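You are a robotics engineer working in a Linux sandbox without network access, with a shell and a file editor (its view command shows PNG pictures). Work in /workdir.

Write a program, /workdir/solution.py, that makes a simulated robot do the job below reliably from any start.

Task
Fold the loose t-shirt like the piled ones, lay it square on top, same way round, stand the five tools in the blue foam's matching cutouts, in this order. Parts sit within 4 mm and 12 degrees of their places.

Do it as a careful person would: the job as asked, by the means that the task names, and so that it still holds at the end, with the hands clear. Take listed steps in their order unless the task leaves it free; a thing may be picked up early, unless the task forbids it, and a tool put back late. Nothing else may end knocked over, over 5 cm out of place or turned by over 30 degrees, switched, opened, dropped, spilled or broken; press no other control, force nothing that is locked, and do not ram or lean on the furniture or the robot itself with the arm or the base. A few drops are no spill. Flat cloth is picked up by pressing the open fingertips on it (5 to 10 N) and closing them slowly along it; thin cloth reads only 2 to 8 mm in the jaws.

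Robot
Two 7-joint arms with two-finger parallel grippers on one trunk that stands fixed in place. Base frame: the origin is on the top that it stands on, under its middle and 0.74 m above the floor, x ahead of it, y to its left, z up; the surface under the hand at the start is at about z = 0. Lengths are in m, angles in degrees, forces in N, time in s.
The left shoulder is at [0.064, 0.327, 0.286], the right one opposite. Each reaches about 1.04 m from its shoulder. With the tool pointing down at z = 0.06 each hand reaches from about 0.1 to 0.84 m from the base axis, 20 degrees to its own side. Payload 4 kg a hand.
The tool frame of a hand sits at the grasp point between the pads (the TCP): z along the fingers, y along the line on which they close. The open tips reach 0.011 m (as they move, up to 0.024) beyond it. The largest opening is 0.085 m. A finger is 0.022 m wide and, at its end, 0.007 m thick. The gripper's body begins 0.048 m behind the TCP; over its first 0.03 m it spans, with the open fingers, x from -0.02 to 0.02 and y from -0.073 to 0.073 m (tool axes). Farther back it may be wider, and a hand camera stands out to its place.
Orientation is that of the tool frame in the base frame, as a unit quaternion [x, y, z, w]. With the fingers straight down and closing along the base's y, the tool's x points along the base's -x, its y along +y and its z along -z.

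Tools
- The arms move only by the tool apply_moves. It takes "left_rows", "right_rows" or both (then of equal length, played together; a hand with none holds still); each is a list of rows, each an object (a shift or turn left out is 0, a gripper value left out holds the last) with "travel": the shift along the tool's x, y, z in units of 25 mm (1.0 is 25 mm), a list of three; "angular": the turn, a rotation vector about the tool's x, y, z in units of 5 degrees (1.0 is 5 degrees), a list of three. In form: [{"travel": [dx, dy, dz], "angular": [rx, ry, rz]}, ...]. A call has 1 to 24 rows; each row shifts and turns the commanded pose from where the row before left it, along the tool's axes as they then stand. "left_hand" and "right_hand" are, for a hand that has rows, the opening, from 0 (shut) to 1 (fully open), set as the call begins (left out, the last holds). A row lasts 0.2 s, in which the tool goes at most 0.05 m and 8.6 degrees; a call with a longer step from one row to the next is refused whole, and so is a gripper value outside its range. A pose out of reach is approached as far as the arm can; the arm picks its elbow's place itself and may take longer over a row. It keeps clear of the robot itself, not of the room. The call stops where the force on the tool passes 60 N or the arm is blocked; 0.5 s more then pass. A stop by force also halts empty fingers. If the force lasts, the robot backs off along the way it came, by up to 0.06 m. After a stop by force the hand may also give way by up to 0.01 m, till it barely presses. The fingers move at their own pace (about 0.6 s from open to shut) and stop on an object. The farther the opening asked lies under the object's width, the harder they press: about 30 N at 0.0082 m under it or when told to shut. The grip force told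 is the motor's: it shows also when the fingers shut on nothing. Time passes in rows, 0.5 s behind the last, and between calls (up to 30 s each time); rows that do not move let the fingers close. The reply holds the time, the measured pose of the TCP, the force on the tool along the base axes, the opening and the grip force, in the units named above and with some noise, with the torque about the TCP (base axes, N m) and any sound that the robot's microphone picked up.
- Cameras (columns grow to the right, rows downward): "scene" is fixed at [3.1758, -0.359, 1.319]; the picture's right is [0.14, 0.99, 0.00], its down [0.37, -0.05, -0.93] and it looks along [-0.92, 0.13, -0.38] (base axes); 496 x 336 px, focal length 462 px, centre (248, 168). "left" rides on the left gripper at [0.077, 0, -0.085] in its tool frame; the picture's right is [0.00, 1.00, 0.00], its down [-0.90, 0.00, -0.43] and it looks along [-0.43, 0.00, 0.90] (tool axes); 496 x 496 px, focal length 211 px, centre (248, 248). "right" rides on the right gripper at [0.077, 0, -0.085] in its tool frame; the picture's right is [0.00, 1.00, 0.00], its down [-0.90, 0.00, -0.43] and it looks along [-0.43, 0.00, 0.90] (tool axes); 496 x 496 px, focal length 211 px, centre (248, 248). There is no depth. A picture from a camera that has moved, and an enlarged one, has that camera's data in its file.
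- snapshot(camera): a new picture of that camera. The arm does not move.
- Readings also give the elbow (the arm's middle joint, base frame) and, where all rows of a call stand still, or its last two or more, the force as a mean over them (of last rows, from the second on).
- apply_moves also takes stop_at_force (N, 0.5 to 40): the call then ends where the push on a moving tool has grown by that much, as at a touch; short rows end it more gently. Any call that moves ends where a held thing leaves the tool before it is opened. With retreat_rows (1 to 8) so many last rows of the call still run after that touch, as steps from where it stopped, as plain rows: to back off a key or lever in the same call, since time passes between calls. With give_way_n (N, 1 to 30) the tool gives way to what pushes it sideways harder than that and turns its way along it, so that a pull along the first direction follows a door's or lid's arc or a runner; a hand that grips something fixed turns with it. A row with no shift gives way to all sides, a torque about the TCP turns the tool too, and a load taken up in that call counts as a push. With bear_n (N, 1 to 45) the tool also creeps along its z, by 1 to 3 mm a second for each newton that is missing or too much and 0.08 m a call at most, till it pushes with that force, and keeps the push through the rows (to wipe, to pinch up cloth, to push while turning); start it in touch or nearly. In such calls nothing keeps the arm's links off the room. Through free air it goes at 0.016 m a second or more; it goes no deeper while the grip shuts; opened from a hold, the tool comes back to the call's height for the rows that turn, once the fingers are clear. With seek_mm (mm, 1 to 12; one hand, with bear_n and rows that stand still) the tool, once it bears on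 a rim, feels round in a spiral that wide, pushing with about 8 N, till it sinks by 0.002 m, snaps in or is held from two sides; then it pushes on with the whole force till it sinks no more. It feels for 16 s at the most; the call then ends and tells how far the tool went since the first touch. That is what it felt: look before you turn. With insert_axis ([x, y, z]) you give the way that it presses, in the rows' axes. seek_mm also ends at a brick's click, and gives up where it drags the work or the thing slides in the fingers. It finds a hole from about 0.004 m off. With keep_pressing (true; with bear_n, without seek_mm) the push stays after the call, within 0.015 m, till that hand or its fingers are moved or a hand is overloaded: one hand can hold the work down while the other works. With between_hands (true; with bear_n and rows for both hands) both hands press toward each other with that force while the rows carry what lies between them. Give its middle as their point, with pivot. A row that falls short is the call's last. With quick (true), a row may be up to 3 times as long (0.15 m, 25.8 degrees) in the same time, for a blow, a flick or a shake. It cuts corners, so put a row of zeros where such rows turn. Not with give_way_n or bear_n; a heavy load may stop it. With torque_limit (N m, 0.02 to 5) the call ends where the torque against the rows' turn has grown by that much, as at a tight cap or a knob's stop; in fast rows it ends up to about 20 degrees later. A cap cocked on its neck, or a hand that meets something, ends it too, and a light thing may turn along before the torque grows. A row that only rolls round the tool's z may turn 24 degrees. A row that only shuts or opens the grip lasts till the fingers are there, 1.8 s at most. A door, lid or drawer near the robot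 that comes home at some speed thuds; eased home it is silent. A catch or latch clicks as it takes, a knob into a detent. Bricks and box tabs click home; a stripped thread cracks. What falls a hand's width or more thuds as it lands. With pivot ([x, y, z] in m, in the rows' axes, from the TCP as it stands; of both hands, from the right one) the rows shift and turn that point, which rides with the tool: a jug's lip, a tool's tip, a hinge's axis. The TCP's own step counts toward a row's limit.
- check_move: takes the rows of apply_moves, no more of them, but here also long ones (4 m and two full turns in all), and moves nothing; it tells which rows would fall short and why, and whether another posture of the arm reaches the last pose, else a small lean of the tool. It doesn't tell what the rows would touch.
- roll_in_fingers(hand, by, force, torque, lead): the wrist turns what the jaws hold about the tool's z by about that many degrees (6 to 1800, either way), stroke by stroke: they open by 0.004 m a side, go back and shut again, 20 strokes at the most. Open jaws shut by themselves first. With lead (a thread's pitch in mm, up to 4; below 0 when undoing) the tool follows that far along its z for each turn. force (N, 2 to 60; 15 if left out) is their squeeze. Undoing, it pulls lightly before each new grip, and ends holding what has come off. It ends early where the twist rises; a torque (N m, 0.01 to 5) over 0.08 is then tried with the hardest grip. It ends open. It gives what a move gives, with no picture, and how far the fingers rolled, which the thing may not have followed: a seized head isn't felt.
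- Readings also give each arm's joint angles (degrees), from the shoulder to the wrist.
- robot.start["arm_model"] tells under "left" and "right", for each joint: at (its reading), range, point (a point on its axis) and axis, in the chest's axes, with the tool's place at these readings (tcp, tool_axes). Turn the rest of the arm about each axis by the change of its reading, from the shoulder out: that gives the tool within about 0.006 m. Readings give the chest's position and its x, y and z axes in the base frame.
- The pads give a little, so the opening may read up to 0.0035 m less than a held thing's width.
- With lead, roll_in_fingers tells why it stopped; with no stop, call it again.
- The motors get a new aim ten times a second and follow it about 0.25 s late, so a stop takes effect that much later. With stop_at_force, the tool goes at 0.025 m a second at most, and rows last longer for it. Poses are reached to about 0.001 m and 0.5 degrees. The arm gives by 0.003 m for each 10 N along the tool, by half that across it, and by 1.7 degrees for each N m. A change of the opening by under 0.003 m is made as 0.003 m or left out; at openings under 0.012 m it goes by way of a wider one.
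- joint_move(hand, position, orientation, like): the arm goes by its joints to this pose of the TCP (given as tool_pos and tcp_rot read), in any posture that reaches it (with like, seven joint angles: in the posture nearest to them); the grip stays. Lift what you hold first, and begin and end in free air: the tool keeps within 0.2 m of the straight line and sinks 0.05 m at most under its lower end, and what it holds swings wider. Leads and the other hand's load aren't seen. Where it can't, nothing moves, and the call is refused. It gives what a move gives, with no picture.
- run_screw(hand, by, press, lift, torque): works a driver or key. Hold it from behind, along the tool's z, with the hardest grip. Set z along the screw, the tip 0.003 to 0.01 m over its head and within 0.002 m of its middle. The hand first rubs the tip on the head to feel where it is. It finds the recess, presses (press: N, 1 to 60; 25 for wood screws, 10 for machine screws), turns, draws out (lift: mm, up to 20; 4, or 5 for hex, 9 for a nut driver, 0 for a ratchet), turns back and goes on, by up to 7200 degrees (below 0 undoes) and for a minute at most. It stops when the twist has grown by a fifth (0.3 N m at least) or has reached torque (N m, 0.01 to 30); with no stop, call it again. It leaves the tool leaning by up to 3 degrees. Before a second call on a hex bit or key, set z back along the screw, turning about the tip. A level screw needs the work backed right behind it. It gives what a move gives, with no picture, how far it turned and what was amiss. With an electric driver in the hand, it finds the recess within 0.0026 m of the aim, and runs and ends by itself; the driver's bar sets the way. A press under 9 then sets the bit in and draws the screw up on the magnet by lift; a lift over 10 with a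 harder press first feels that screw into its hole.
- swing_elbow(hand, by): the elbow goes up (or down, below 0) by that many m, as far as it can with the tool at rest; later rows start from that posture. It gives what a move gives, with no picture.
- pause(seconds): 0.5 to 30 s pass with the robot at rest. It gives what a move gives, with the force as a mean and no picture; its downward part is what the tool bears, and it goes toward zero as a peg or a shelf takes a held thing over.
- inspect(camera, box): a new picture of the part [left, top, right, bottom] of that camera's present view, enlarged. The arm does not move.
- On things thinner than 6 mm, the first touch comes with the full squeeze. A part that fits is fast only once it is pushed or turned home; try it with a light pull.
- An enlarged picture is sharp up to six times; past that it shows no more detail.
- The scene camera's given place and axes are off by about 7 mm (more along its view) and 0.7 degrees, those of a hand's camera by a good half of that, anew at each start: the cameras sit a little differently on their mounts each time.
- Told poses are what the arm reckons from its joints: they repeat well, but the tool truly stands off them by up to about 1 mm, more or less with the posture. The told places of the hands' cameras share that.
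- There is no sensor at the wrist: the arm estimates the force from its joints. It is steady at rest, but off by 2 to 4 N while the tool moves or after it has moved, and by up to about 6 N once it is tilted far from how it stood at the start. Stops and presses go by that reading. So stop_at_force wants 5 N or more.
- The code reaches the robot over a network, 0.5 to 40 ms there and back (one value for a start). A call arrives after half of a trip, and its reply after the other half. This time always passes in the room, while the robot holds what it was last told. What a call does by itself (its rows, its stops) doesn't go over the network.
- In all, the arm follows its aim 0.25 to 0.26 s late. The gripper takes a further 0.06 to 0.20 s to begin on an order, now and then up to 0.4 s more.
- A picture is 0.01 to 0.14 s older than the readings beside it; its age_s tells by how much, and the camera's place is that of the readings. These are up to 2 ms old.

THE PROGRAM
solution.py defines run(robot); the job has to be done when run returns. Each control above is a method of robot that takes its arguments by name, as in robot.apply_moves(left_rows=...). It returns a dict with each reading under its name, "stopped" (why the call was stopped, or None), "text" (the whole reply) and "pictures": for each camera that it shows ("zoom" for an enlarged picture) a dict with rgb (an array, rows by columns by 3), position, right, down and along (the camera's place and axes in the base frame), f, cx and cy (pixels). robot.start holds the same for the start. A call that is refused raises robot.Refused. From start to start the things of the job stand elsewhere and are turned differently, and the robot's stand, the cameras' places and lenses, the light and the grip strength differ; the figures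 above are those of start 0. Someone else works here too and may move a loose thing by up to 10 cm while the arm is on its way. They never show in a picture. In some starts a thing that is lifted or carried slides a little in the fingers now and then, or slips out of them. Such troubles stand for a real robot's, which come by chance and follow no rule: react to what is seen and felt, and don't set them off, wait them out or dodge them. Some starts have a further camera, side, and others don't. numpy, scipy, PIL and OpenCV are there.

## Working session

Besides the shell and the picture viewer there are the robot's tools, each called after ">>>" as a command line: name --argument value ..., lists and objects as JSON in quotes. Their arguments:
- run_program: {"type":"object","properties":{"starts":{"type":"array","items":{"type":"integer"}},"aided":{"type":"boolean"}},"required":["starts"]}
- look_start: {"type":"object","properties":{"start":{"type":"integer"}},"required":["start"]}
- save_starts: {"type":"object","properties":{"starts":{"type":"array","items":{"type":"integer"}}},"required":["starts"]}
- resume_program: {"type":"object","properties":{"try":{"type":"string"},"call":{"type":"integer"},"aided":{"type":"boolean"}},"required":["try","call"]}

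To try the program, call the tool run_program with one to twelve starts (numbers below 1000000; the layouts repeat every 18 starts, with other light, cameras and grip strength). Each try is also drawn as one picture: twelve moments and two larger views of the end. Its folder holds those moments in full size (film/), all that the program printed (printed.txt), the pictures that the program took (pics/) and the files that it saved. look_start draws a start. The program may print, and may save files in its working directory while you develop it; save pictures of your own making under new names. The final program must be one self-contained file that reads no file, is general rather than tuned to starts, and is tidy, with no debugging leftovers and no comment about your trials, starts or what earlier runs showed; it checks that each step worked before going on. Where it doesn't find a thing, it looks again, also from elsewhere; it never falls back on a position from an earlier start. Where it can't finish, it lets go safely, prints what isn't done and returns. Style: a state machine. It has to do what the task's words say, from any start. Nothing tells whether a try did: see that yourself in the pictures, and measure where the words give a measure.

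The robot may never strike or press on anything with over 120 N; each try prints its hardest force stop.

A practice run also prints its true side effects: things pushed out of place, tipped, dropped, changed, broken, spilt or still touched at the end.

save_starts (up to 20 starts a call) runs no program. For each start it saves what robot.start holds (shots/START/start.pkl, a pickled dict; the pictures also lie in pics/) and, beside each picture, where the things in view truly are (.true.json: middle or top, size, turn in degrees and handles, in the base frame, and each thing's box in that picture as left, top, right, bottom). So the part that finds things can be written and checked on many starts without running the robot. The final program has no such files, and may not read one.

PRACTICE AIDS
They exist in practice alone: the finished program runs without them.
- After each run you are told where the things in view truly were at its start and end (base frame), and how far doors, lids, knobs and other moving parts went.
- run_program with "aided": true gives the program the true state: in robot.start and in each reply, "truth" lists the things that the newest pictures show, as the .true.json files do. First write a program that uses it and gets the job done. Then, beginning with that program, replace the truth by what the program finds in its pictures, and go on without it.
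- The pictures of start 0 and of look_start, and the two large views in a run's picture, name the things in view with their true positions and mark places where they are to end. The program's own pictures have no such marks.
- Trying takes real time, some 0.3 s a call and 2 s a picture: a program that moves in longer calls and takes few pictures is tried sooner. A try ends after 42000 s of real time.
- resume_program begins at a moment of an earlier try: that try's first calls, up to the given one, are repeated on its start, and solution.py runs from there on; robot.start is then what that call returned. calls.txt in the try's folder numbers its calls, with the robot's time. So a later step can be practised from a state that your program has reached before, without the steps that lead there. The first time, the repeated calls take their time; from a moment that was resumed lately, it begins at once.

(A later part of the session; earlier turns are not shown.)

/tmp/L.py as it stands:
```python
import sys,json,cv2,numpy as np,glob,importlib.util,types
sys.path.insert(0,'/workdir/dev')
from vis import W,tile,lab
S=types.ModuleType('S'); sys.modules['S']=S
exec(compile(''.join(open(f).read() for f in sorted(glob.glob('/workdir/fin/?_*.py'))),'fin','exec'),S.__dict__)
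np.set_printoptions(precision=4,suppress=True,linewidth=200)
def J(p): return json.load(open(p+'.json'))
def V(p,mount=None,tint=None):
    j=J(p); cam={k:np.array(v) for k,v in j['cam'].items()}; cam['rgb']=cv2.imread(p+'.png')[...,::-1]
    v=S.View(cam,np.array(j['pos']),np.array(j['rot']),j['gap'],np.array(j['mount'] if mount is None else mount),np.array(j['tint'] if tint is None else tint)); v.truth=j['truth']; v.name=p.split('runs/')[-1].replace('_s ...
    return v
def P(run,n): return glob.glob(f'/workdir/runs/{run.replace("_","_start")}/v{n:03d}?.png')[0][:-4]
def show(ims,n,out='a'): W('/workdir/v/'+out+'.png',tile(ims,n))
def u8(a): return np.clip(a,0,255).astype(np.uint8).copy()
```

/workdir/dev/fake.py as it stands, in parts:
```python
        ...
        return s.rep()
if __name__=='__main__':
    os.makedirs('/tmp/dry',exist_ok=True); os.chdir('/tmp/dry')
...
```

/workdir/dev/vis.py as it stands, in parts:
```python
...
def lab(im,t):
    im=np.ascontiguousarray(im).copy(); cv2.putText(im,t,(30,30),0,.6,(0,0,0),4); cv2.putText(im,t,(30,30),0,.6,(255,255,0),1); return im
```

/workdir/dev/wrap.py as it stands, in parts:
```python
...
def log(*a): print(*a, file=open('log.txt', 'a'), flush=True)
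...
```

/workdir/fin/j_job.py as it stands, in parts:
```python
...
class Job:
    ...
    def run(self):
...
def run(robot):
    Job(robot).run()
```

View /workdir/v/a.png

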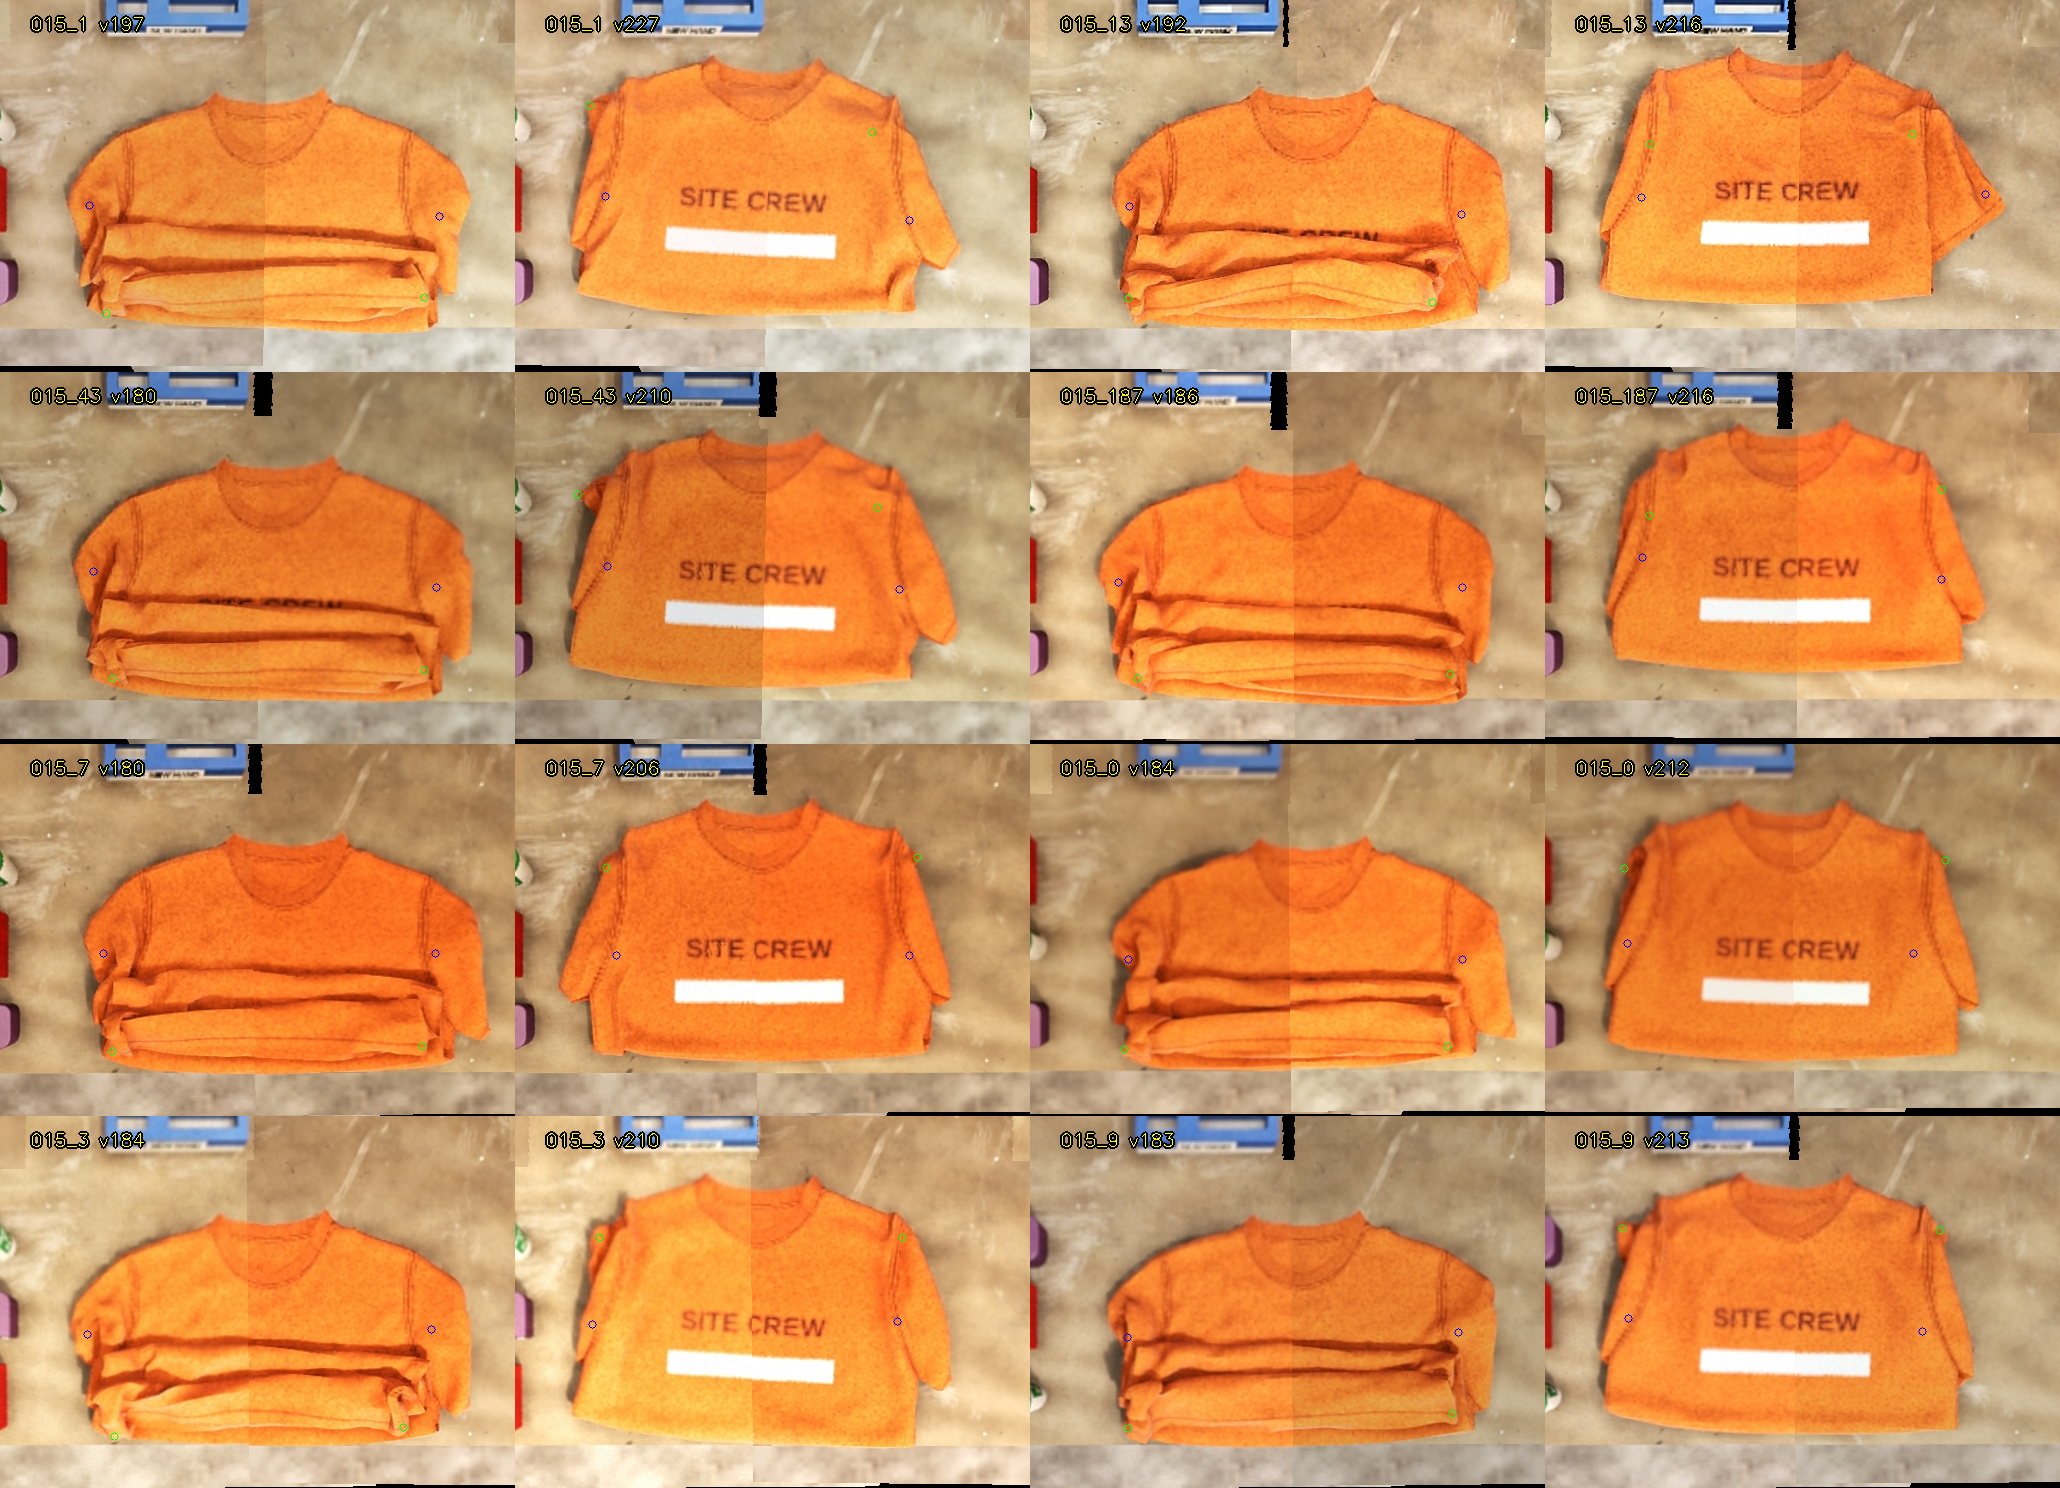

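```bash
cd /workdir; awk '/STATE fetch_pile/{f=1} /STATE (return_foam)/{f=0} f' runs/015_start1/log.txt | cut -c1-300 | grep -v '^   T \|oblique' | head -70; grep -h "SIDE_LINE\|0\.117\|\.117\|\.14" dev/e7.py | head -20
```

```text
STATE fetch_pile call 227
[228] apply t=354.0 real=3381  | r [ 0.3806 -0.4211  0.2807] f0 g85.1 F[-1.0, -1.1, 0.4] gf0.1 q[  0   4  17 103  -1  73  18] 
[229] joint t=359.8 real=3399  | l [0.1835 0.7535 0.3399] f0 g85.1 F[0.5, -0.3, 0.9] gf0.1 q[-72  17   3  75  -1  87  75] 
[230] apply t=360.5 real=3402  | l [0.1838 0.7535 0.3397] f-0 g85.1 F[0.3, 0.3, 1.2] gf0.0 q[-72  18   3  75  -1  88  75] 
   pile v231 [0.1829 0.7531 0.    ] 17.4 0.372 0.286 [([0.184, 0.75, 0.029], 107.0), ([0.18, 0.757, 0.009], 105.0)]
[232] apply t=363.3 real=3412  | l [0.1834 0.7527 0.3397] f60 g85.1 F[0.2, -0.3, -0.1] gf0.1 q[-64  18  14  75  -4  88  17] 
   pile v233 [0.1829 0.7527 0.    ] 17.5 0.372 0.286 [([0.184, 0.75, 0.029], 107.0), ([0.18, 0.757, 0.009], 105.0)]
[234] apply t=365.9 real=3422  | l [0.2208 0.9477 0.1405] f107 g85.1 F[0.3, -0.4, 0.4] gf0.0 q[-68  53  20  52 -16  78 -23] 
[235] apply t=366.9 real=3425  | l [0.2203 0.9485 0.0751] f107 g85.1 F[0.2, -0.4, 1.6] gf0.0 q[-68  56  20  57 -17  70 -22] 
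[236] apply t=371.1 real=3438 {'stop_at_force': 9} | l [ 0.2203  0.9482 -0.0096] f108 g85.1 F[0.4, 0.0, 1.8] gf0.2 q[-68  62  19  60 -19  60 -21] 
[237] apply t=374.9 real=3458  | l [0.2933 0.817  0.1409] f87 g85.1 F[0.6, -0.2, -0.1] gf0.1 q[-55  38  16  79 -11  64 -13] 
   PUSH [ 0.202  0.759  0.305  4.649 -3.424  0.108] expected [0.1881 0.6528 0.    ] -3.7
[238] apply t=377.9 real=3467  | l [0.1888 0.6527 0.3395] f-0 g85.1 F[0.8, 1.1, 1.1] gf0.1 q[-66   4   3  91   0  84  69] 
   pile v239 [0.1896 0.6517 0.    ] -2.3 0.372 0.286 [([0.19, 0.649, 0.029], 87.0), ([0.185, 0.66, 0.009], 85.0)]
[240] joint t=386.4 real=3494  | l [-0.025   0.7412  0.1496] f178 g85.1 F[0.2, -0.8, 0.5] gf0.0 q[-99  24   4 103  -2  53 -74] 
[241] apply t=387.1 real=3497  | l [-0.0249  0.7409  0.1401] f178 g85.1 F[0.8, 0.3, 0.6] gf0.1 q[-99  24   4 104  -2  52 -74] 
[242] apply t=388.8 real=3502  | l [-0.0248  0.7421  0.0755] f178 g85.1 F[0.3, 0.6, 0.8] gf0.0 q[-100   31    3  108   -2   41  -74] 
[243] apply t=392.9 real=3516 {'stop_at_force': 9} | l [-0.025   0.7423 -0.0089] f178 g85.1 F[0.2, -0.1, 1.0] gf0.0 q[-100   41    3  112   -4   28  -72] 
[244] apply t=398.4 real=3552  | l [ 0.4456  0.7143 -0.0096] f103 g85.1 F[-0.1, 1.2, 0.4] gf0.1 q[-51  52 -10  85  12  44 -67] 
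[245] apply t=401.2 real=3567  | l [0.4919 0.6881 0.1387] f93 g85.1 F[1.8, -0.5, 0.5] gf0.1 q[-48  42 -16  73  12  66 -62] 
   PUSH [ 0.21   0.651 -0.04   0.03  -4.584  0.322] expected [0.4238 0.4714 0.    ] -86.8
[246] apply t=404.4 real=3578  | l [0.4224 0.4711 0.3396] f-0 g85.1 F[-0.4, 0.0, 0.6] gf0.0 q[-55  15 -45  83  11  86  11] 
   pile v247 [0.457  0.4689 0.    ] -74.3 0.372 0.286 [([0.457, 0.466, 0.029], 15.0), ([0.461, 0.476, 0.009], 15.0)]
[248] joint t=408.5 real=3592  | l [0.5427 0.267  0.1496] f-74 g85.1 F[1.3, 0.4, 0.7] gf0.1 q[ 7 31 -1 90  1 59 66] 
[249] apply t=409.4 real=3595  | l [0.5443 0.2667 0.14  ] f-74 g85.1 F[1.0, 0.3, 0.5] gf0.1 q[ 6 32 -1 90  0 58 67] 
[250] apply t=411.1 real=3600  | l [0.5445 0.2668 0.0751] f-75 g85.1 F[0.2, 0.1, 0.3] gf0.0 q[ 6 38 -2 95  1 48 67] 
[251] apply t=415.2 real=3661 {'stop_at_force': 9} | l [ 0.5426  0.2667 -0.0087] f-74 g85.1 F[1.2, -1.1, 0.6] gf0.0 q[ 7 46 -1 98  2 36 65] 
[252] apply t=418.1 real=3724  | l [0.53   0.2914 0.139 ] f-75 g85.1 F[0.5, 0.1, 0.5] gf0.2 q[ 3 30 -2 94  2 56 69] 
   PUSH [ 0.462  0.45  -1.297  3.36  -0.379  0.024] expected [0.4461 0.4898 0.    ] -74.8
[253] apply t=420.8 real=3733  | l [0.4457 0.4907 0.3402] f-0 g85.1 F[0.3, -0.3, 0.8] gf0.1 q[-10  14  18  80  -4  87  28] 
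   pile v254 [0.4466 0.4922 0.    ] -74.7 0.372 0.286 [([0.446, 0.489, 0.029], 15.0), ([0.45, 0.498, 0.009], 14.0)]
[255] apply t=423.9 real=3744  | l [0.645  0.4326 0.141 ] f16 g85.1 F[0.6, -0.1, 0.3] gf0.2 q[ -2  46  18  65 -14  71   4] 
[256] apply t=425.6 real=3749  | l [0.6446 0.4335 0.0741] f15 g85.1 F[0.6, -0.2, -0.1] gf0.0 q[ -2  50  17  70 -14  62   4] 
[257] apply t=429.5 real=3761 {'stop_at_force': 9} | l [ 0.6446  0.4326 -0.0099] f15 g85.1 F[-0.6, -0.8, 0.5] gf0.1 q[ -3  56  15  73 -16  52   6] 
[258] apply t=432.6 real=3775  | l [0.5963 0.3809 0.1412] f4 g85.1 F[0.3, 0.4, -0.4] gf0.0 q[  3  38  15  80 -10  63  10] 
   PUSH [ 0.452  0.473 -1.304 -1.342 -6.244  0.033] expected [0.4201 0.4802 0.    ] -86.6
[259] apply t=435.1 real=3783  | l [0.4212 0.48   0.34  ] f-0 g85.1 F[-0.7, 0.9, 0.9] gf0.0 q[-8 11 19 84 -3 86 26] 
   pile v260 [0.4153 0.4841 0.    ] -85.6 0.372 0.286 [([0.414, 0.481, 0.029], 4.0), ([0.414, 0.491, 0.009], 3.0)]
STATE lay_on_pile call 260
[261] apply t=437.0 real=3791  | r [ 0.4002 -0.1838  0.3004] f0 g85.1 F[-1.1, -0.2, -0.1] gf0.1 q[ 23   9   0  94   0  78 -23] 
[262] apply t=439.1 real=3798  | l [0.399  0.1545 0.2985] f0 g85.1 F[0.1, -0.8, -1.0] gf0.1 q[ 25  10  -3  92   0  78 -28] 
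   SHIRT v264 {'centre': [0.416, -0.026, 0.01], 'corners': [[0.275, 0.173, 0.011], [0.278, -0.25, 0.003], [0.544, -0.271, 0.012], [0.574, 0.198, 0.007]], 'top_z': 0.036, 'own_corners': [[0.288, -0.256, 0.002], [0.326, 0.14, 0.001], [0.448, 0.192, 0.003], [0.415, -0.233, 0.013]], 'lies_open': 0.46, '
SETBACK lay_on_pile the collar does not lie flat
STATE lay_on_pile call 264
[265] apply t=441.1 real=3807  | l [0.3995 0.1563 0.3013] f0 g85.1 F[-0.1, 0.1, -0.3] gf0.0 q[ 25  10  -2  92   1  78 -28] 
[266] apply t=441.8 real=3809  | r [ 0.4    -0.1845  0.3   ] f0 g85.1 F[0.6, -0.7, 0.6] gf0.1 q[ 23   9   0  94   0  77 -23] 
   SHIRT v268 {'centre': [0.416, -0.026, 0.01], 'corners': [[0.275, 0.173, 0.011], [0.278, -0.25, 0.003], [0.544, -0.271, 0.012], [0.574, 0.198, 0.007]], 'top_z': 0.036, 'own_corners': [[0.288, -0.256, 0.002], [0.326, 0.14, 0.001], [0.448, 0.192, 0.003], [0.415, -0.233, 0.013]], 'lies_open': 0.46, '
SETBACK lay_on_pile the collar does not lie flat
STATE lay_on_pile call 268
[269] apply t=443.2 real=3815  | r [ 0.4    -0.1856  0.3   ] f0 g85.1 F[-0.1, -0.7, 0.0] gf0.1 q[ 23   8   0  94   0  77 -23] 
[270] apply t=443.9 real=3818  | l [0.3993 0.1547 0.2998] f-0 g85.1 F[0.7, 0.2, -1.0] gf0.0 q[ 25  10  -3  92   1  78 -28] 
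   SHIRT v272 {'centre': [0.416, -0.026, 0.01], 'corners': [[0.275, 0.173, 0.011], [0.278, -0.25, 0.003], [0.544, -0.271, 0.012], [0.574, 0.198, 0.007]], 'top_z': 0.036, 'own_corners': [[0.288, -0.256, 0.002], [0.326, 0.14, 0.001], [0.448, 0.192, 0.003], [0.415, -0.233, 0.013]], 'lies_open': 0.46, '
SETBACK lay_on_pile the collar does not lie flat
STATE return_pile call 272
[273] apply t=446.8 real=3830  | r [ 0.3802 -0.4189  0.28  ] f-0 g85.1 F[0.7, -1.0, 0.8] gf0.1 q[ -1   4  16 103  -1  73  17] 
[274] apply t=449.5 real=3838  | l [0.4168 0.4826 0.3398] f-0 g85.1 F[0.8, -0.2, 1.7] gf0.0 q[-9 10 18 85 -3 85 27] 
   pile v275 [0.4149 0.4839 0.    ] -85.4 0.372 0.286 [([0.414, 0.481, 0.029], 4.0), ([0.414, 0.491, 0.009], 3.0)]
[276] apply t=453.8 real=3854  | l [0.5169 0.2753 0.1407] f-85 g85.1 F[1.0, -0.6, 0.6] gf0.1 q[ 4 29 -3 96  2 54 77] 
[277] apply t=454.7 real=3857  | l [0.5155 0.2737 0.0746] f-86 g85.1 F[0.9, 0.0, -0.2] gf0.1 q[  5  35  -3 101   3  45  76] 
[278] apply t=458.6 real=3901 {'stop_at_force': 9} | l [ 0.5152  0.2735 -0.0099] f-85 g85.1 F[0.7, -1.5, 0.5] gf0.0 q[  6  44  -2 104   2  33  77] 
[279] apply t=464.2 real=3949  | l [ 0.3951  0.7109 -0.0086] f-10 g85.1 F[1.1, -1.1, 1.9] gf0.1 q[-41  48  13  94 -15  39  71] 
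[280] apply t=466.5 real=3957  | l [0.4176 0.7066 0.1386] f-10 g85.1 F[1.0, 0.8, 0.0] gf0.0 q[-37  36  16  84 -10  61  65] 
   PUSH [ 0.417  0.464 -1.49   3.211  4.317  0.304] expected [0.1931 0.6631 0.    ] -10.3
[281] apply t=469.2 real=3965  | l [0.1935 0.6641 0.3396] f0 g85.1 F[0.5, -0.1, -0.2] gf0.0 q[-48   6  24  90  -3  84  72] 
   pile v282 [0.1855 0.6645 0.    ] -11.9 0.372 0.286 [([0.186, 0.662, 0.029], 78.0), ([0.177, 0.669, 0.009], 77.0)]
[283] apply t=472.5 real=3978  | l [0.2628 0.4689 0.1393] f78 g85.1 F[1.0, -0.4, 0.4] gf0.1 q[-26   4   9 133  -1  42 -42] 
[284] apply t=473.6 real=3981  | l [0.2636 0.4703 0.0752] f78 g85.1 F[0.3, 0.0, 1.6] gf0.1 q[-28  16   8 138  -5  28 -38] 
[285] apply t=477.7 real=3995 {'stop_at_force': 9} | l [ 0.2635  0.4698 -0.0089] f78 g85.1 F[1.1, -0.2, 4.2] gf0.1 q[-32  34   4 138  -9  14 -34] 
[286] apply t=482.0 real=4015  | l [0.3425 0.6213 0.1388] f107 g85.1 F[-0.3, -0.3, 0.3] gf0.1 q[-31  23  20 107 -10  51 -51] 
   PUSH [ 0.205  0.66  -0.207  1.559  5.145  0.098] expected [0.1828 0.7513 0.    ] 16.9
    hl,hr=[span_x(p,yc+sg*.117,.2,.42)[0] for p,sg in zip(P,(1,-1))]; log('hem',hl,hr); hx=(hl+hr)/2
    ya=shirt(b)['neck'][1]-.117; x0,x1=span_x(P[1],ya); log('span',x0,x1); assert x1-x0>.28 and x1<.61,'bad half fold'
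```

```bash
cd /workdir; for s in 3 5 9 187; do echo == $s; awk '/STATE stand_tools/{f=1} f' runs/015_start$s/log.txt | grep 'SETBACK\|   foam \[' | cut -c1-260 | sed 's/array//g' | head -12; done
```

```text
== 3
   foam [ 0.3109 -0.105   0.    ] -89.7 {'tape': ([ 0.2789, -0.0603]), 'level': ([ 0.3559, -0.0695]), 'jar': ([ 0.2773, -0.1602]), 'padlock': ([ 0.3563, -0.1647]), 'penlight': ([ 0.3192, -0.1169])} ([0.31, -0.105, 0.011], 90.0)
   foam [ 0.311  -0.1049  0.    ] -89.7 {'tape': ([ 0.279 , -0.0602]), 'jar': ([ 0.2774, -0.1602]), 'padlock': ([ 0.3563, -0.1649])} ([0.31, -0.105, 0.011], 90.0)
   foam [ 0.3108 -0.1051  0.    ] -90.0 {'jar': ([ 0.2773, -0.1602]), 'padlock': ([ 0.3562, -0.1648])} ([0.31, -0.105, 0.011], 90.0)
   foam [ 0.3115 -0.106   0.    ] -89.9 {} ([0.31, -0.105, 0.011], 90.0)
SETBACK stand_tools the cutout for the penlight is not in view
   foam [ 0.3115 -0.106   0.    ] -89.9 {'padlock': ([ 0.3567, -0.1662])} ([0.31, -0.105, 0.011], 90.0)
   foam [ 0.3119 -0.1063  0.    ] 89.8 {} ([0.311, -0.105, 0.011], 90.0)
SETBACK stand_tools the cutout for the penlight is not in view
   foam [ 0.3117 -0.106   0.    ] -90.0 {} ([0.311, -0.105, 0.011], 90.0)
SETBACK stand_tools the cutout for the penlight is not in view
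   foam [ 0.3117 -0.1063  0.    ] -90.0 {} ([0.311, -0.105, 0.011], 90.0)
SETBACK stand_tools the cutout for the penlight is not in view
== 5
   foam [ 0.3081 -0.107   0.    ] 89.7 {'tape': ([ 0.2763, -0.0617]), 'level': ([ 0.3533, -0.0719]), 'jar': ([ 0.2738, -0.162 ]), 'padlock': ([ 0.3529, -0.1675]), 'penlight': ([ 0.3161, -0.119 ])} ([0.31, -0.107, 0.011], 90.0)
   foam [ 0.3077 -0.107   0.    ] 89.8 {'tape': ([ 0.2758, -0.0617]), 'jar': ([ 0.2734, -0.1621]), 'padlock': ([ 0.3526, -0.1675]), 'penlight': ([ 0.3159, -0.1189])} ([0.309, -0.107, 0.011], 90.0)
   foam [ 0.3078 -0.1071  0.    ] 89.7 {'jar': ([ 0.2735, -0.1621]), 'padlock': ([ 0.3526, -0.1675]), 'penlight': ([ 0.316 , -0.1189])} ([0.31, -0.106, 0.011], 90.0)
   foam [ 0.3085 -0.1072  0.    ] -90.0 {'padlock': ([ 0.3535, -0.1668])} ([0.31, -0.106, 0.011], 90.0)
SETBACK stand_tools the cutout for the penlight is not in view
   foam [ 0.3085 -0.1075  0.    ] -90.0 {'padlock': ([ 0.3531, -0.1667])} ([0.31, -0.106, 0.011], 90.0)
   foam [ 0.3089 -0.1075  0.    ] -90.0 {} ([0.31, -0.107, 0.011], 90.0)
SETBACK stand_tools the cutout for the penlight is not in view
   foam [ 0.3089 -0.1075  0.    ] -90.0 {} ([0.31, -0.107, 0.011], 90.0)
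SETBACK stand_tools the cutout for the penlight is not in view
   foam [ 0.3089 -0.1073  0.    ] -89.8 {} ([0.31, -0.107, 0.011], 90.0)
SETBACK stand_tools the cutout for the penlight is not in view
== 9
   foam [ 0.3118 -0.1062  0.    ] -89.4 {'tape': ([ 0.2795, -0.0615]), 'level': ([ 0.3565, -0.0705]), 'jar': ([ 0.2784, -0.1615]), 'padlock': ([ 0.3573, -0.1658]), 'penlight': ([ 0.3201, -0.118 ])} ([0.311, -0.106, 0.011], 90.0)
   foam [ 0.3117 -0.1062  0.    ] -89.4 {'tape': ([ 0.2795, -0.0615]), 'jar': ([ 0.2784, -0.1616]), 'padlock': ([ 0.3573, -0.1659])} ([0.311, -0.106, 0.011], 90.0)
   foam [ 0.3116 -0.1061  0.    ] -89.4 {'jar': ([ 0.2782, -0.1614]), 'padlock': ([ 0.3571, -0.1657])} ([0.311, -0.106, 0.011], 90.0)
   foam [ 0.3122 -0.1049  0.    ] -89.5 {'padlock': ([ 0.3576, -0.1643])} ([0.311, -0.106, 0.011], 90.0)
SETBACK stand_tools the cutout for the penlight is not in view
   foam [ 0.312 -0.105  0.   ] -89.5 {'padlock': ([ 0.3574, -0.1644])} ([0.311, -0.106, 0.011], 90.0)
SETBACK stand_tools stopped in row 1 (left hand): the held thing left the tool; the commanded pose is now the measured one
   foam [ 0.3119 -0.1048  0.    ] -89.4 {} ([0.311, -0.106, 0.011], 90.0)
SETBACK stand_tools the cutout for the penlight is not in view
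SETBACK stand_tools apply_moves was refused: row 1 steps farther than a row can; nothing moved
   foam [ 0.3127 -0.1053  0.    ] -89.2 {'padlock': ([ 0.3584, -0.1645])} ([0.312, -0.106, 0.011], 91.0)
SETBACK stand_tools the cutout for the penlight is not in view
== 187
   foam [ 0.309  -0.1035  0.    ] -90.0 {'tape': ([ 0.277 , -0.0587]), 'level': ([ 0.354 , -0.0685]), 'jar': ([ 0.2749, -0.1588]), 'penlight': ([ 0.317 , -0.1156])} ([0.309, -0.104, 0.011], 90.0)
   foam [ 0.3003 -0.1037  0.    ] -90.0 {'tape': ([ 0.2767, -0.0587]), 'jar': ([ 0.2746, -0.1588]), 'penlight': ([ 0.3168, -0.1157])} ([0.309, -0.104, 0.011], 90.0)
SETBACK stand_tools the foam has moved
   foam [ 0.3003 -0.1037  0.    ] -90.0 {'tape': ([ 0.2767, -0.0587]), 'jar': ([ 0.2746, -0.159 ]), 'penlight': ([ 0.3168, -0.1158])} ([0.309, -0.104, 0.011], 90.0)
SETBACK stand_tools the foam has moved
   foam [ 0.2991 -0.104   0.    ] -89.8 {'tape': ([ 0.2767, -0.0591]), 'jar': ([ 0.2745, -0.1591]), 'penlight': ([ 0.3165, -0.1161])} ([0.309, -0.104, 0.011], 90.0)
SETBACK stand_tools the foam has moved
   foam [ 0.2993 -0.1039  0.    ] -90.0 {'tape': ([ 0.2767, -0.0591]), 'jar': ([ 0.2746, -0.1591]), 'penlight': ([ 0.3166, -0.1161])} ([0.309, -0.104, 0.011], 90.0)
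SETBACK stand_tools the cutout for the padlock is not in view
   foam [ 0.2998 -0.1038  0.    ] -89.8 {'tape': ([ 0.2765, -0.0587]), 'jar': ([ 0.2744, -0.1589]), 'penlight': ([ 0.3166, -0.1157])} ([0.309, -0.104, 0.011], 90.0)
SETBACK stand_tools the foam has moved
   foam [ 0.3093 -0.1035  0.    ] -90.0 {'tape': ([ 0.2767, -0.0587]), 'jar': ([ 0.2748, -0.1588]), 'penlight': ([ 0.3169, -0.1156])} ([0.309, -0.104, 0.011], 90.0)
```

```bash
cd /tmp; cat > /tmp/fv.py <<'E'
from L import *
def foams(run):
    L=open(f'/workdir/runs/{run.replace("_","_start")}/log.txt').read().split('\n'); out=[]; st=None; last=0
    d=f'/workdir/runs/{run.replace("_","_start")}'
    have=sorted(int(f[-8:-5]) for f in glob.glob(d+'/v????.png'))
    for k,l in enumerate(L):
        if l.startswith('STATE'): st=l.split()[1]; last=int(l.split()[-1])
        if l.startswith('['): last=int(l[1:l.index(']')])
        if l.startswith('   foam ['):
            n=last+1
            while n+1 in have and n<last+2: n+=1
            if n in have: out.append((st,n))
    return out
if __name__=='__main__':
    ims=[]
    for r in sys.argv[1:]:
        for st,n in [f for f in foams(r) if f[0]=='stand_tools'][:5]:
            v=V(P(r,n)); ims.append(lab(cv2.resize(u8(v.rgb),(380,380),interpolation=cv2.INTER_AREA),v.name))
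    show(ims,5)
E
python3 fv.py 015_3 015_5 015_9 015_187
```

```text
(no output)
```

View /workdir/v/a.png

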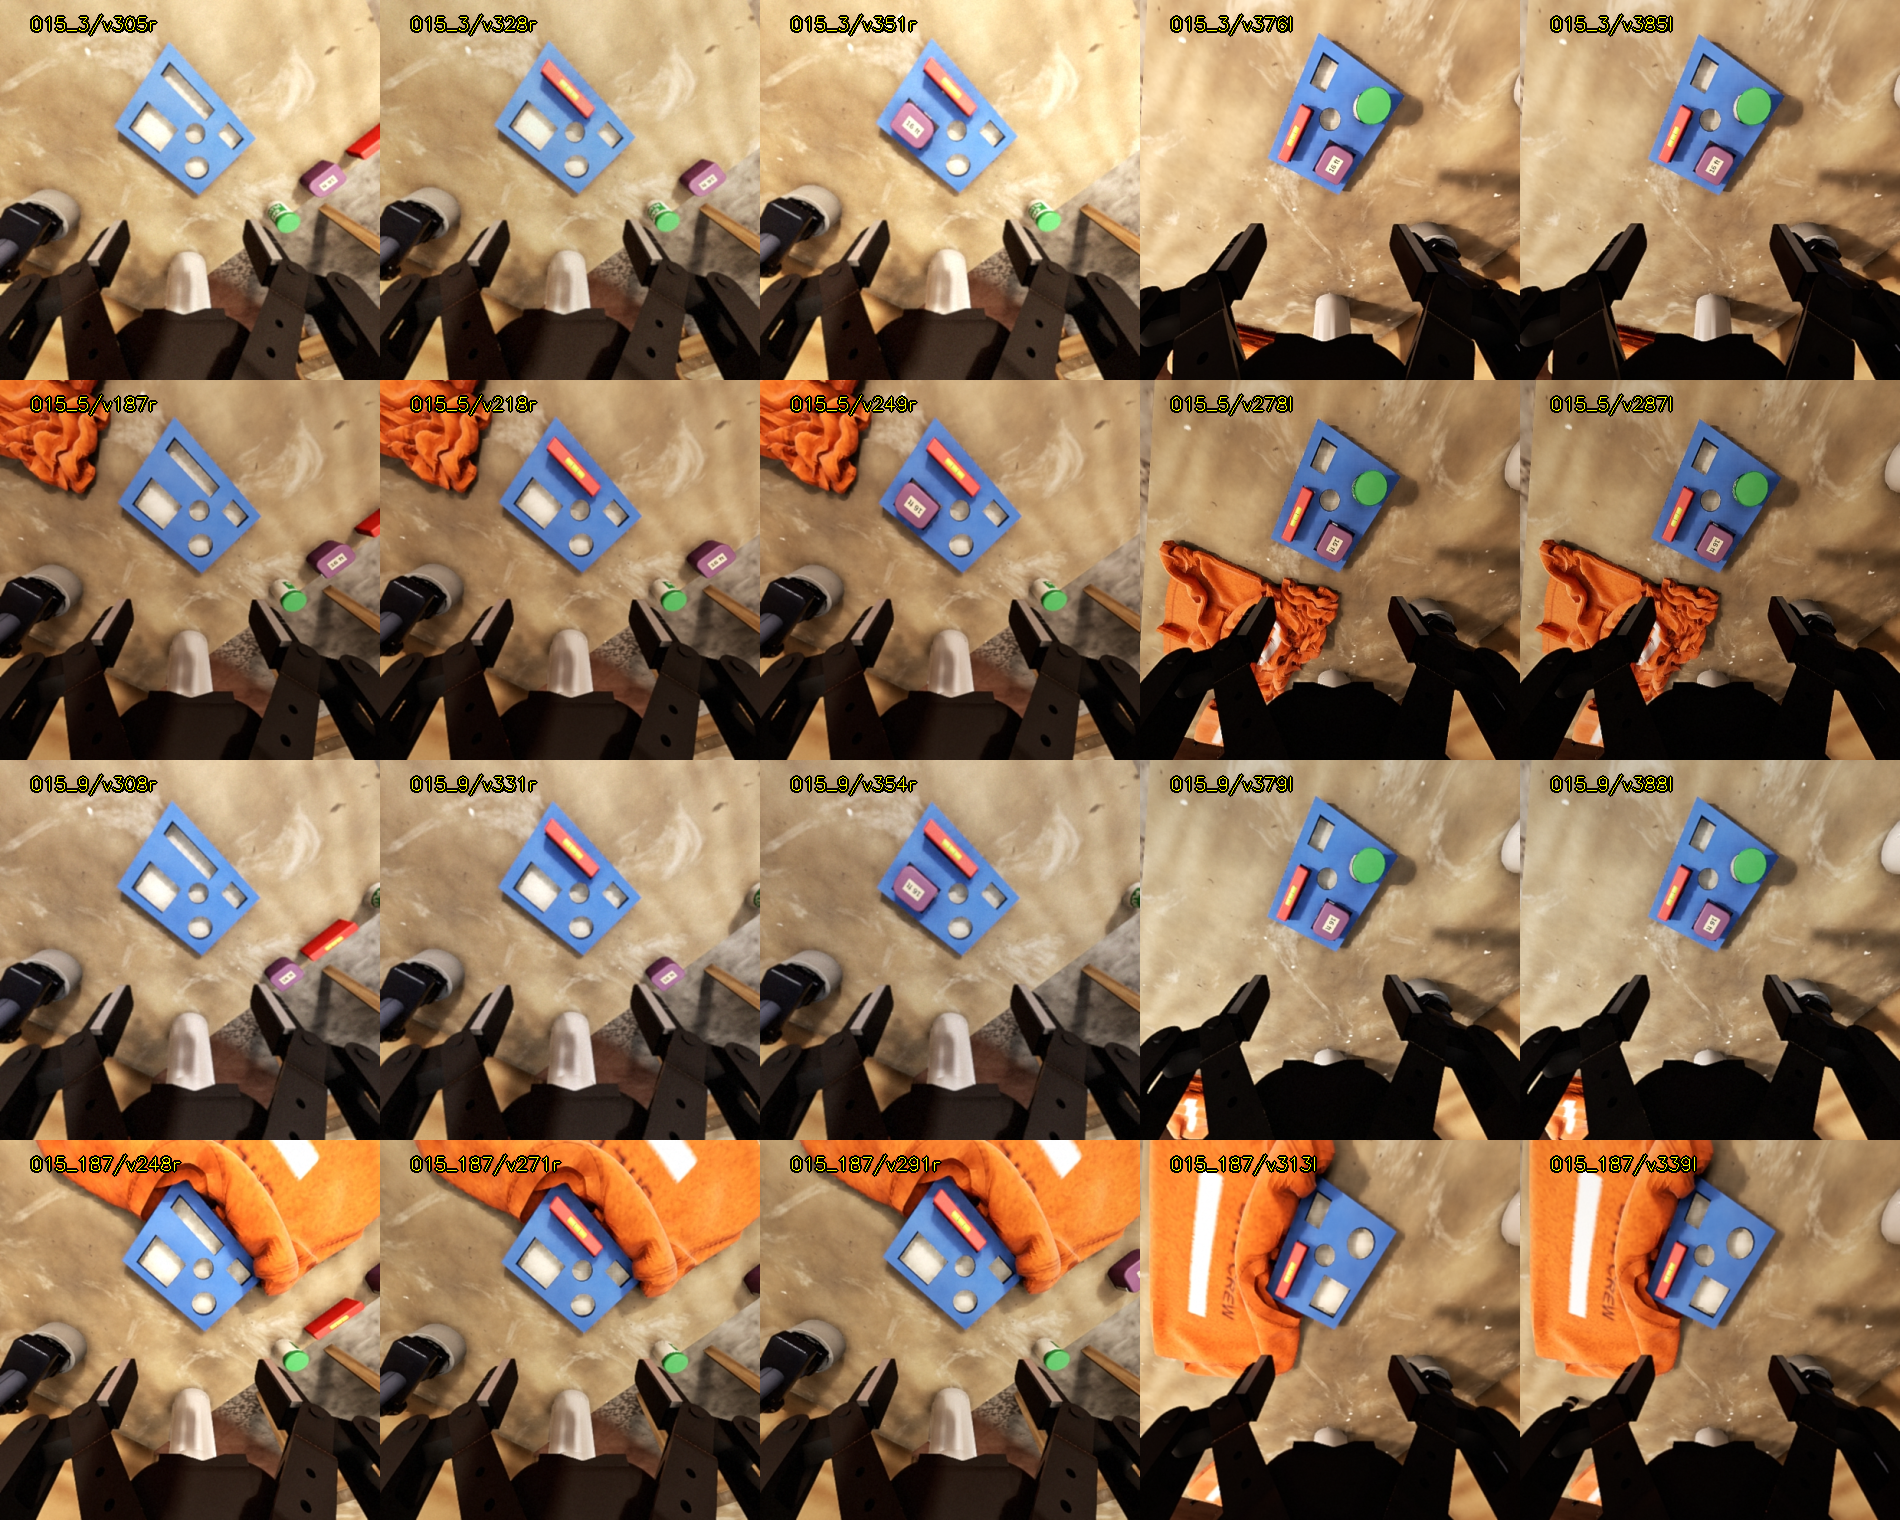

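```bash
cd /workdir; for s in 1 9 43 14; do echo == $s; grep -B4 -A1 'SETBACK.*\(fell short\|refused\)' runs/015_start$s/log.txt | cut -c1-280 | head -14; done; echo; echo == 7; grep -n 'SETBACK' runs/015_start7/log.txt | head
```

```text
== 1
[442] apply t=696.7 real=5296  | l [0.5585 0.9444 0.022 ] f51 g22.1 F[0.6, -0.6, 0.4] gf22.0 q[-51  71   2  34  -2  59   0] 
[443] apply t=702.1 real=5317  | l [0.3953 0.4681 0.0403] f-8 g22.1 F[1.8, -0.1, -0.2] gf21.7 q[-49  29 -22 134   8   6  31] 
[444] apply t=704.0 real=5325  | l [0.3602 0.355  0.0415] f-22 g22.1 F[0.2, 0.0, 0.7] gf22.0 q[-32  26 -22 145   7  -1  29] 
   TEXT ['left hand out of reach, approached as far as the arm can: row 6 (row 6: joint 4 at its end (1 is at the shoulder); short by 0.012 m and 1.0 degrees)']
SETBACK stand_tools a hand fell short of its way
[445] apply t=705.6 real=5332  | l [0.4618 0.3651 0.0398] f5 g22.1 F[0.2, 0.7, -0.7] gf21.8 q[ -3  29   3 130 -10   6   9] 
== 9
[421] apply t=691.7 real=6682  | r [ 0.528  -0.06    0.0249] f210 g22.0 F[-0.1, 1.5, -2.4] gf36.1 q[ 15  51 -27  84  27  52 160] 
[422] apply t=692.4 real=6686  | r [ 0.5282 -0.0602  0.0244] f-150 g22.0 F[-0.8, 1.5, -2.0] gf36.0 q[ 14  51 -27  85  27  51 160] 
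[423] apply t=694.9 real=6698 {'stop_at_force': 6} | r [ 0.5278 -0.0609  0.0245] f-104 g22.0 F[0.5, -0.8, -1.1] gf35.8 q[  -3   90 -101   84   91  101  175] 
   TEXT ['right hand out of reach, approached as far as the arm can: row 7 (row 7: joint 7 at its end (1 is at the shoulder); short by 0.0 m and 6.0 degrees)']
SETBACK stand_tools apply_moves was refused: row 1 steps farther than a row can; nothing moved
[425] apply t=696.1 real=6703  | r [ 0.5277 -0.0626  0.0659] f-104 g22.0 F[-0.3, 0.4, -2.6] gf36.0 q[  -2   88 -105   82   89  105  175] 
--
   touch 0.0012
[466] apply t=762.3 real=6929  | r [ 0.5131 -0.013   0.033 ] f34 g52.0 F[-1.8, -0.1, 2.0] gf0.0 q[ 42  60   8 139   0 -79  -8] 
[467] apply t=764.0 real=6934  | r [ 0.4859 -0.0329  0.0526] f35 g52.0 F[-0.2, 0.2, -1.6] gf0.1 q[ 15  64 -27 145  -6 -86  24] 
   TEXT ['right hand out of reach, approached as far as the arm can: row 2 (row 2: joint 4 at its end (1 is at the shoulder); short by 0.016 m and 0.0 degrees)']
SETBACK stand_tools a hand fell short of its way
[468] apply t=764.9 real=6936  | r [ 0.4859 -0.0329  0.0526] f35 g60.0 F[-0.2, 0.2, -1.7] gf0.0 q[ 15  64 -27 145  -6 -86  24] 
== 43
[363] apply t=529.3 real=4126  | l [0.5571 0.9426 0.0218] f50 g22.5 F[-1.3, -0.2, 0.2] gf43.5 q[-51  71   1  34  -1  60   2] 
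[364] apply t=534.9 real=4153  | l [0.3942 0.4665 0.0402] f-9 g22.1 F[0.3, -1.0, -1.1] gf43.7 q[-49  29 -22 134   8   7  32] 
[365] apply t=536.6 real=4161  | l [0.3593 0.3539 0.0408] f-23 g22.1 F[0.2, 1.7, -0.5] gf43.5 q[-32  26 -22 145   8  -1  30] 
   TEXT ['left hand out of reach, approached as far as the arm can: row 6 (row 6: joint 4 at its end (1 is at the shoulder); short by 0.012 m and 1.0 degrees)']
SETBACK stand_tools a hand fell short of its way
[366] apply t=538.4 real=4169  | l [0.4617 0.3654 0.0409] f5 g22.1 F[-1.9, 0.2, 1.8] gf43.4 q[ -4  28   2 130 -10   6  10] 
== 14
[85] apply t=106.7 real=253  | r [ 0.2963 -0.2903  0.1391] f53 g85.1 F[-0.5, 0.1, 1.9] gf0.0 q[-11   5 -21 133   2  43  41] 
   spot level v087 (array([ 0.2305, -0.2935,  0.017 ]), 'q', np.float64(0.88), 'stands') ('err', array([-0.5, -0.5,  0. ]), np.float64(0.1), 'tilt', 0)
[88] apply t=109.2 real=259  | r [ 0.2304 -0.2943  0.1161] f53 g32.5 F[0.5, -0.4, 1.4] gf0.1 q[-11  -1 -22 145   0  35  42] 
   TEXT ['right hand out of reach, approached as far as the arm can: row 3 (row 3: joint 4 at its end (1 is at the shoulder); short by 0.033 m and 0.0 degrees)']
SETBACK park_tools a hand fell short of its way
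[89] apply t=110.1 real=260  | r [ 0.2304 -0.2944  0.1161] f53 g40.5 F[0.5, -0.5, 1.4] gf0.1 q[-11  -1 -22 145   0  35  42] 
--
[91] apply t=112.3 real=263  | r [ 0.2969 -0.2935  0.1403] f53 g84.7 F[0.1, 0.5, 0.5] gf0.0 q[-11   5 -20 133   2  43  42] 
   spot level v093 (array([ 0.2304, -0.2933,  0.017 ]), 'q', np.float64(0.88), 'stands') ('err', array([-0.6, -0.3,  0. ]), np.float64(-0.0), 'tilt', 0)
[94] apply t=114.9 real=268  | r [ 0.2301 -0.2923  0.1148] f53 g32.5 F[0.8, -1.1, -0.4] gf0.1 q[-10   0 -22 145   0  35  40] 
   TEXT ['right hand out of reach, approached as far as the arm can: row 3 (row 3: joint 4 at its end (1 is at the shoulder); short by 0.032 m and 0.0 degrees)']
SETBACK park_tools a hand fell short of its way
[95] apply t=115.8 real=269  | r [ 0.2301 -0.2923  0.1148] f53 g40.5 F[0.8, -1.0, -0.4] gf0.0 q[-10   0 -22 145   0  35  40] 
--

== 7
238:SETBACK check_fold the shirt does not lie square on the pile
366:SETBACK stand_tools the penlight does not stand in its cutout
403:SETBACK stand_tools the fingers came down on something at the penlight
411:SETBACK stand_tools the fingers came down on something at the penlight
419:SETBACK stand_tools the fingers came down on something at the penlight
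427:SETBACK stand_tools the fingers came down on something at the penlight
435:SETBACK stand_tools the fingers came down on something at the penlight
443:SETBACK stand_tools the fingers came down on something at the penlight
452:SETBACK stand_tools the fingers came down on something at the penlight
460:SETBACK stand_tools the fingers came down on something at the penlight
```

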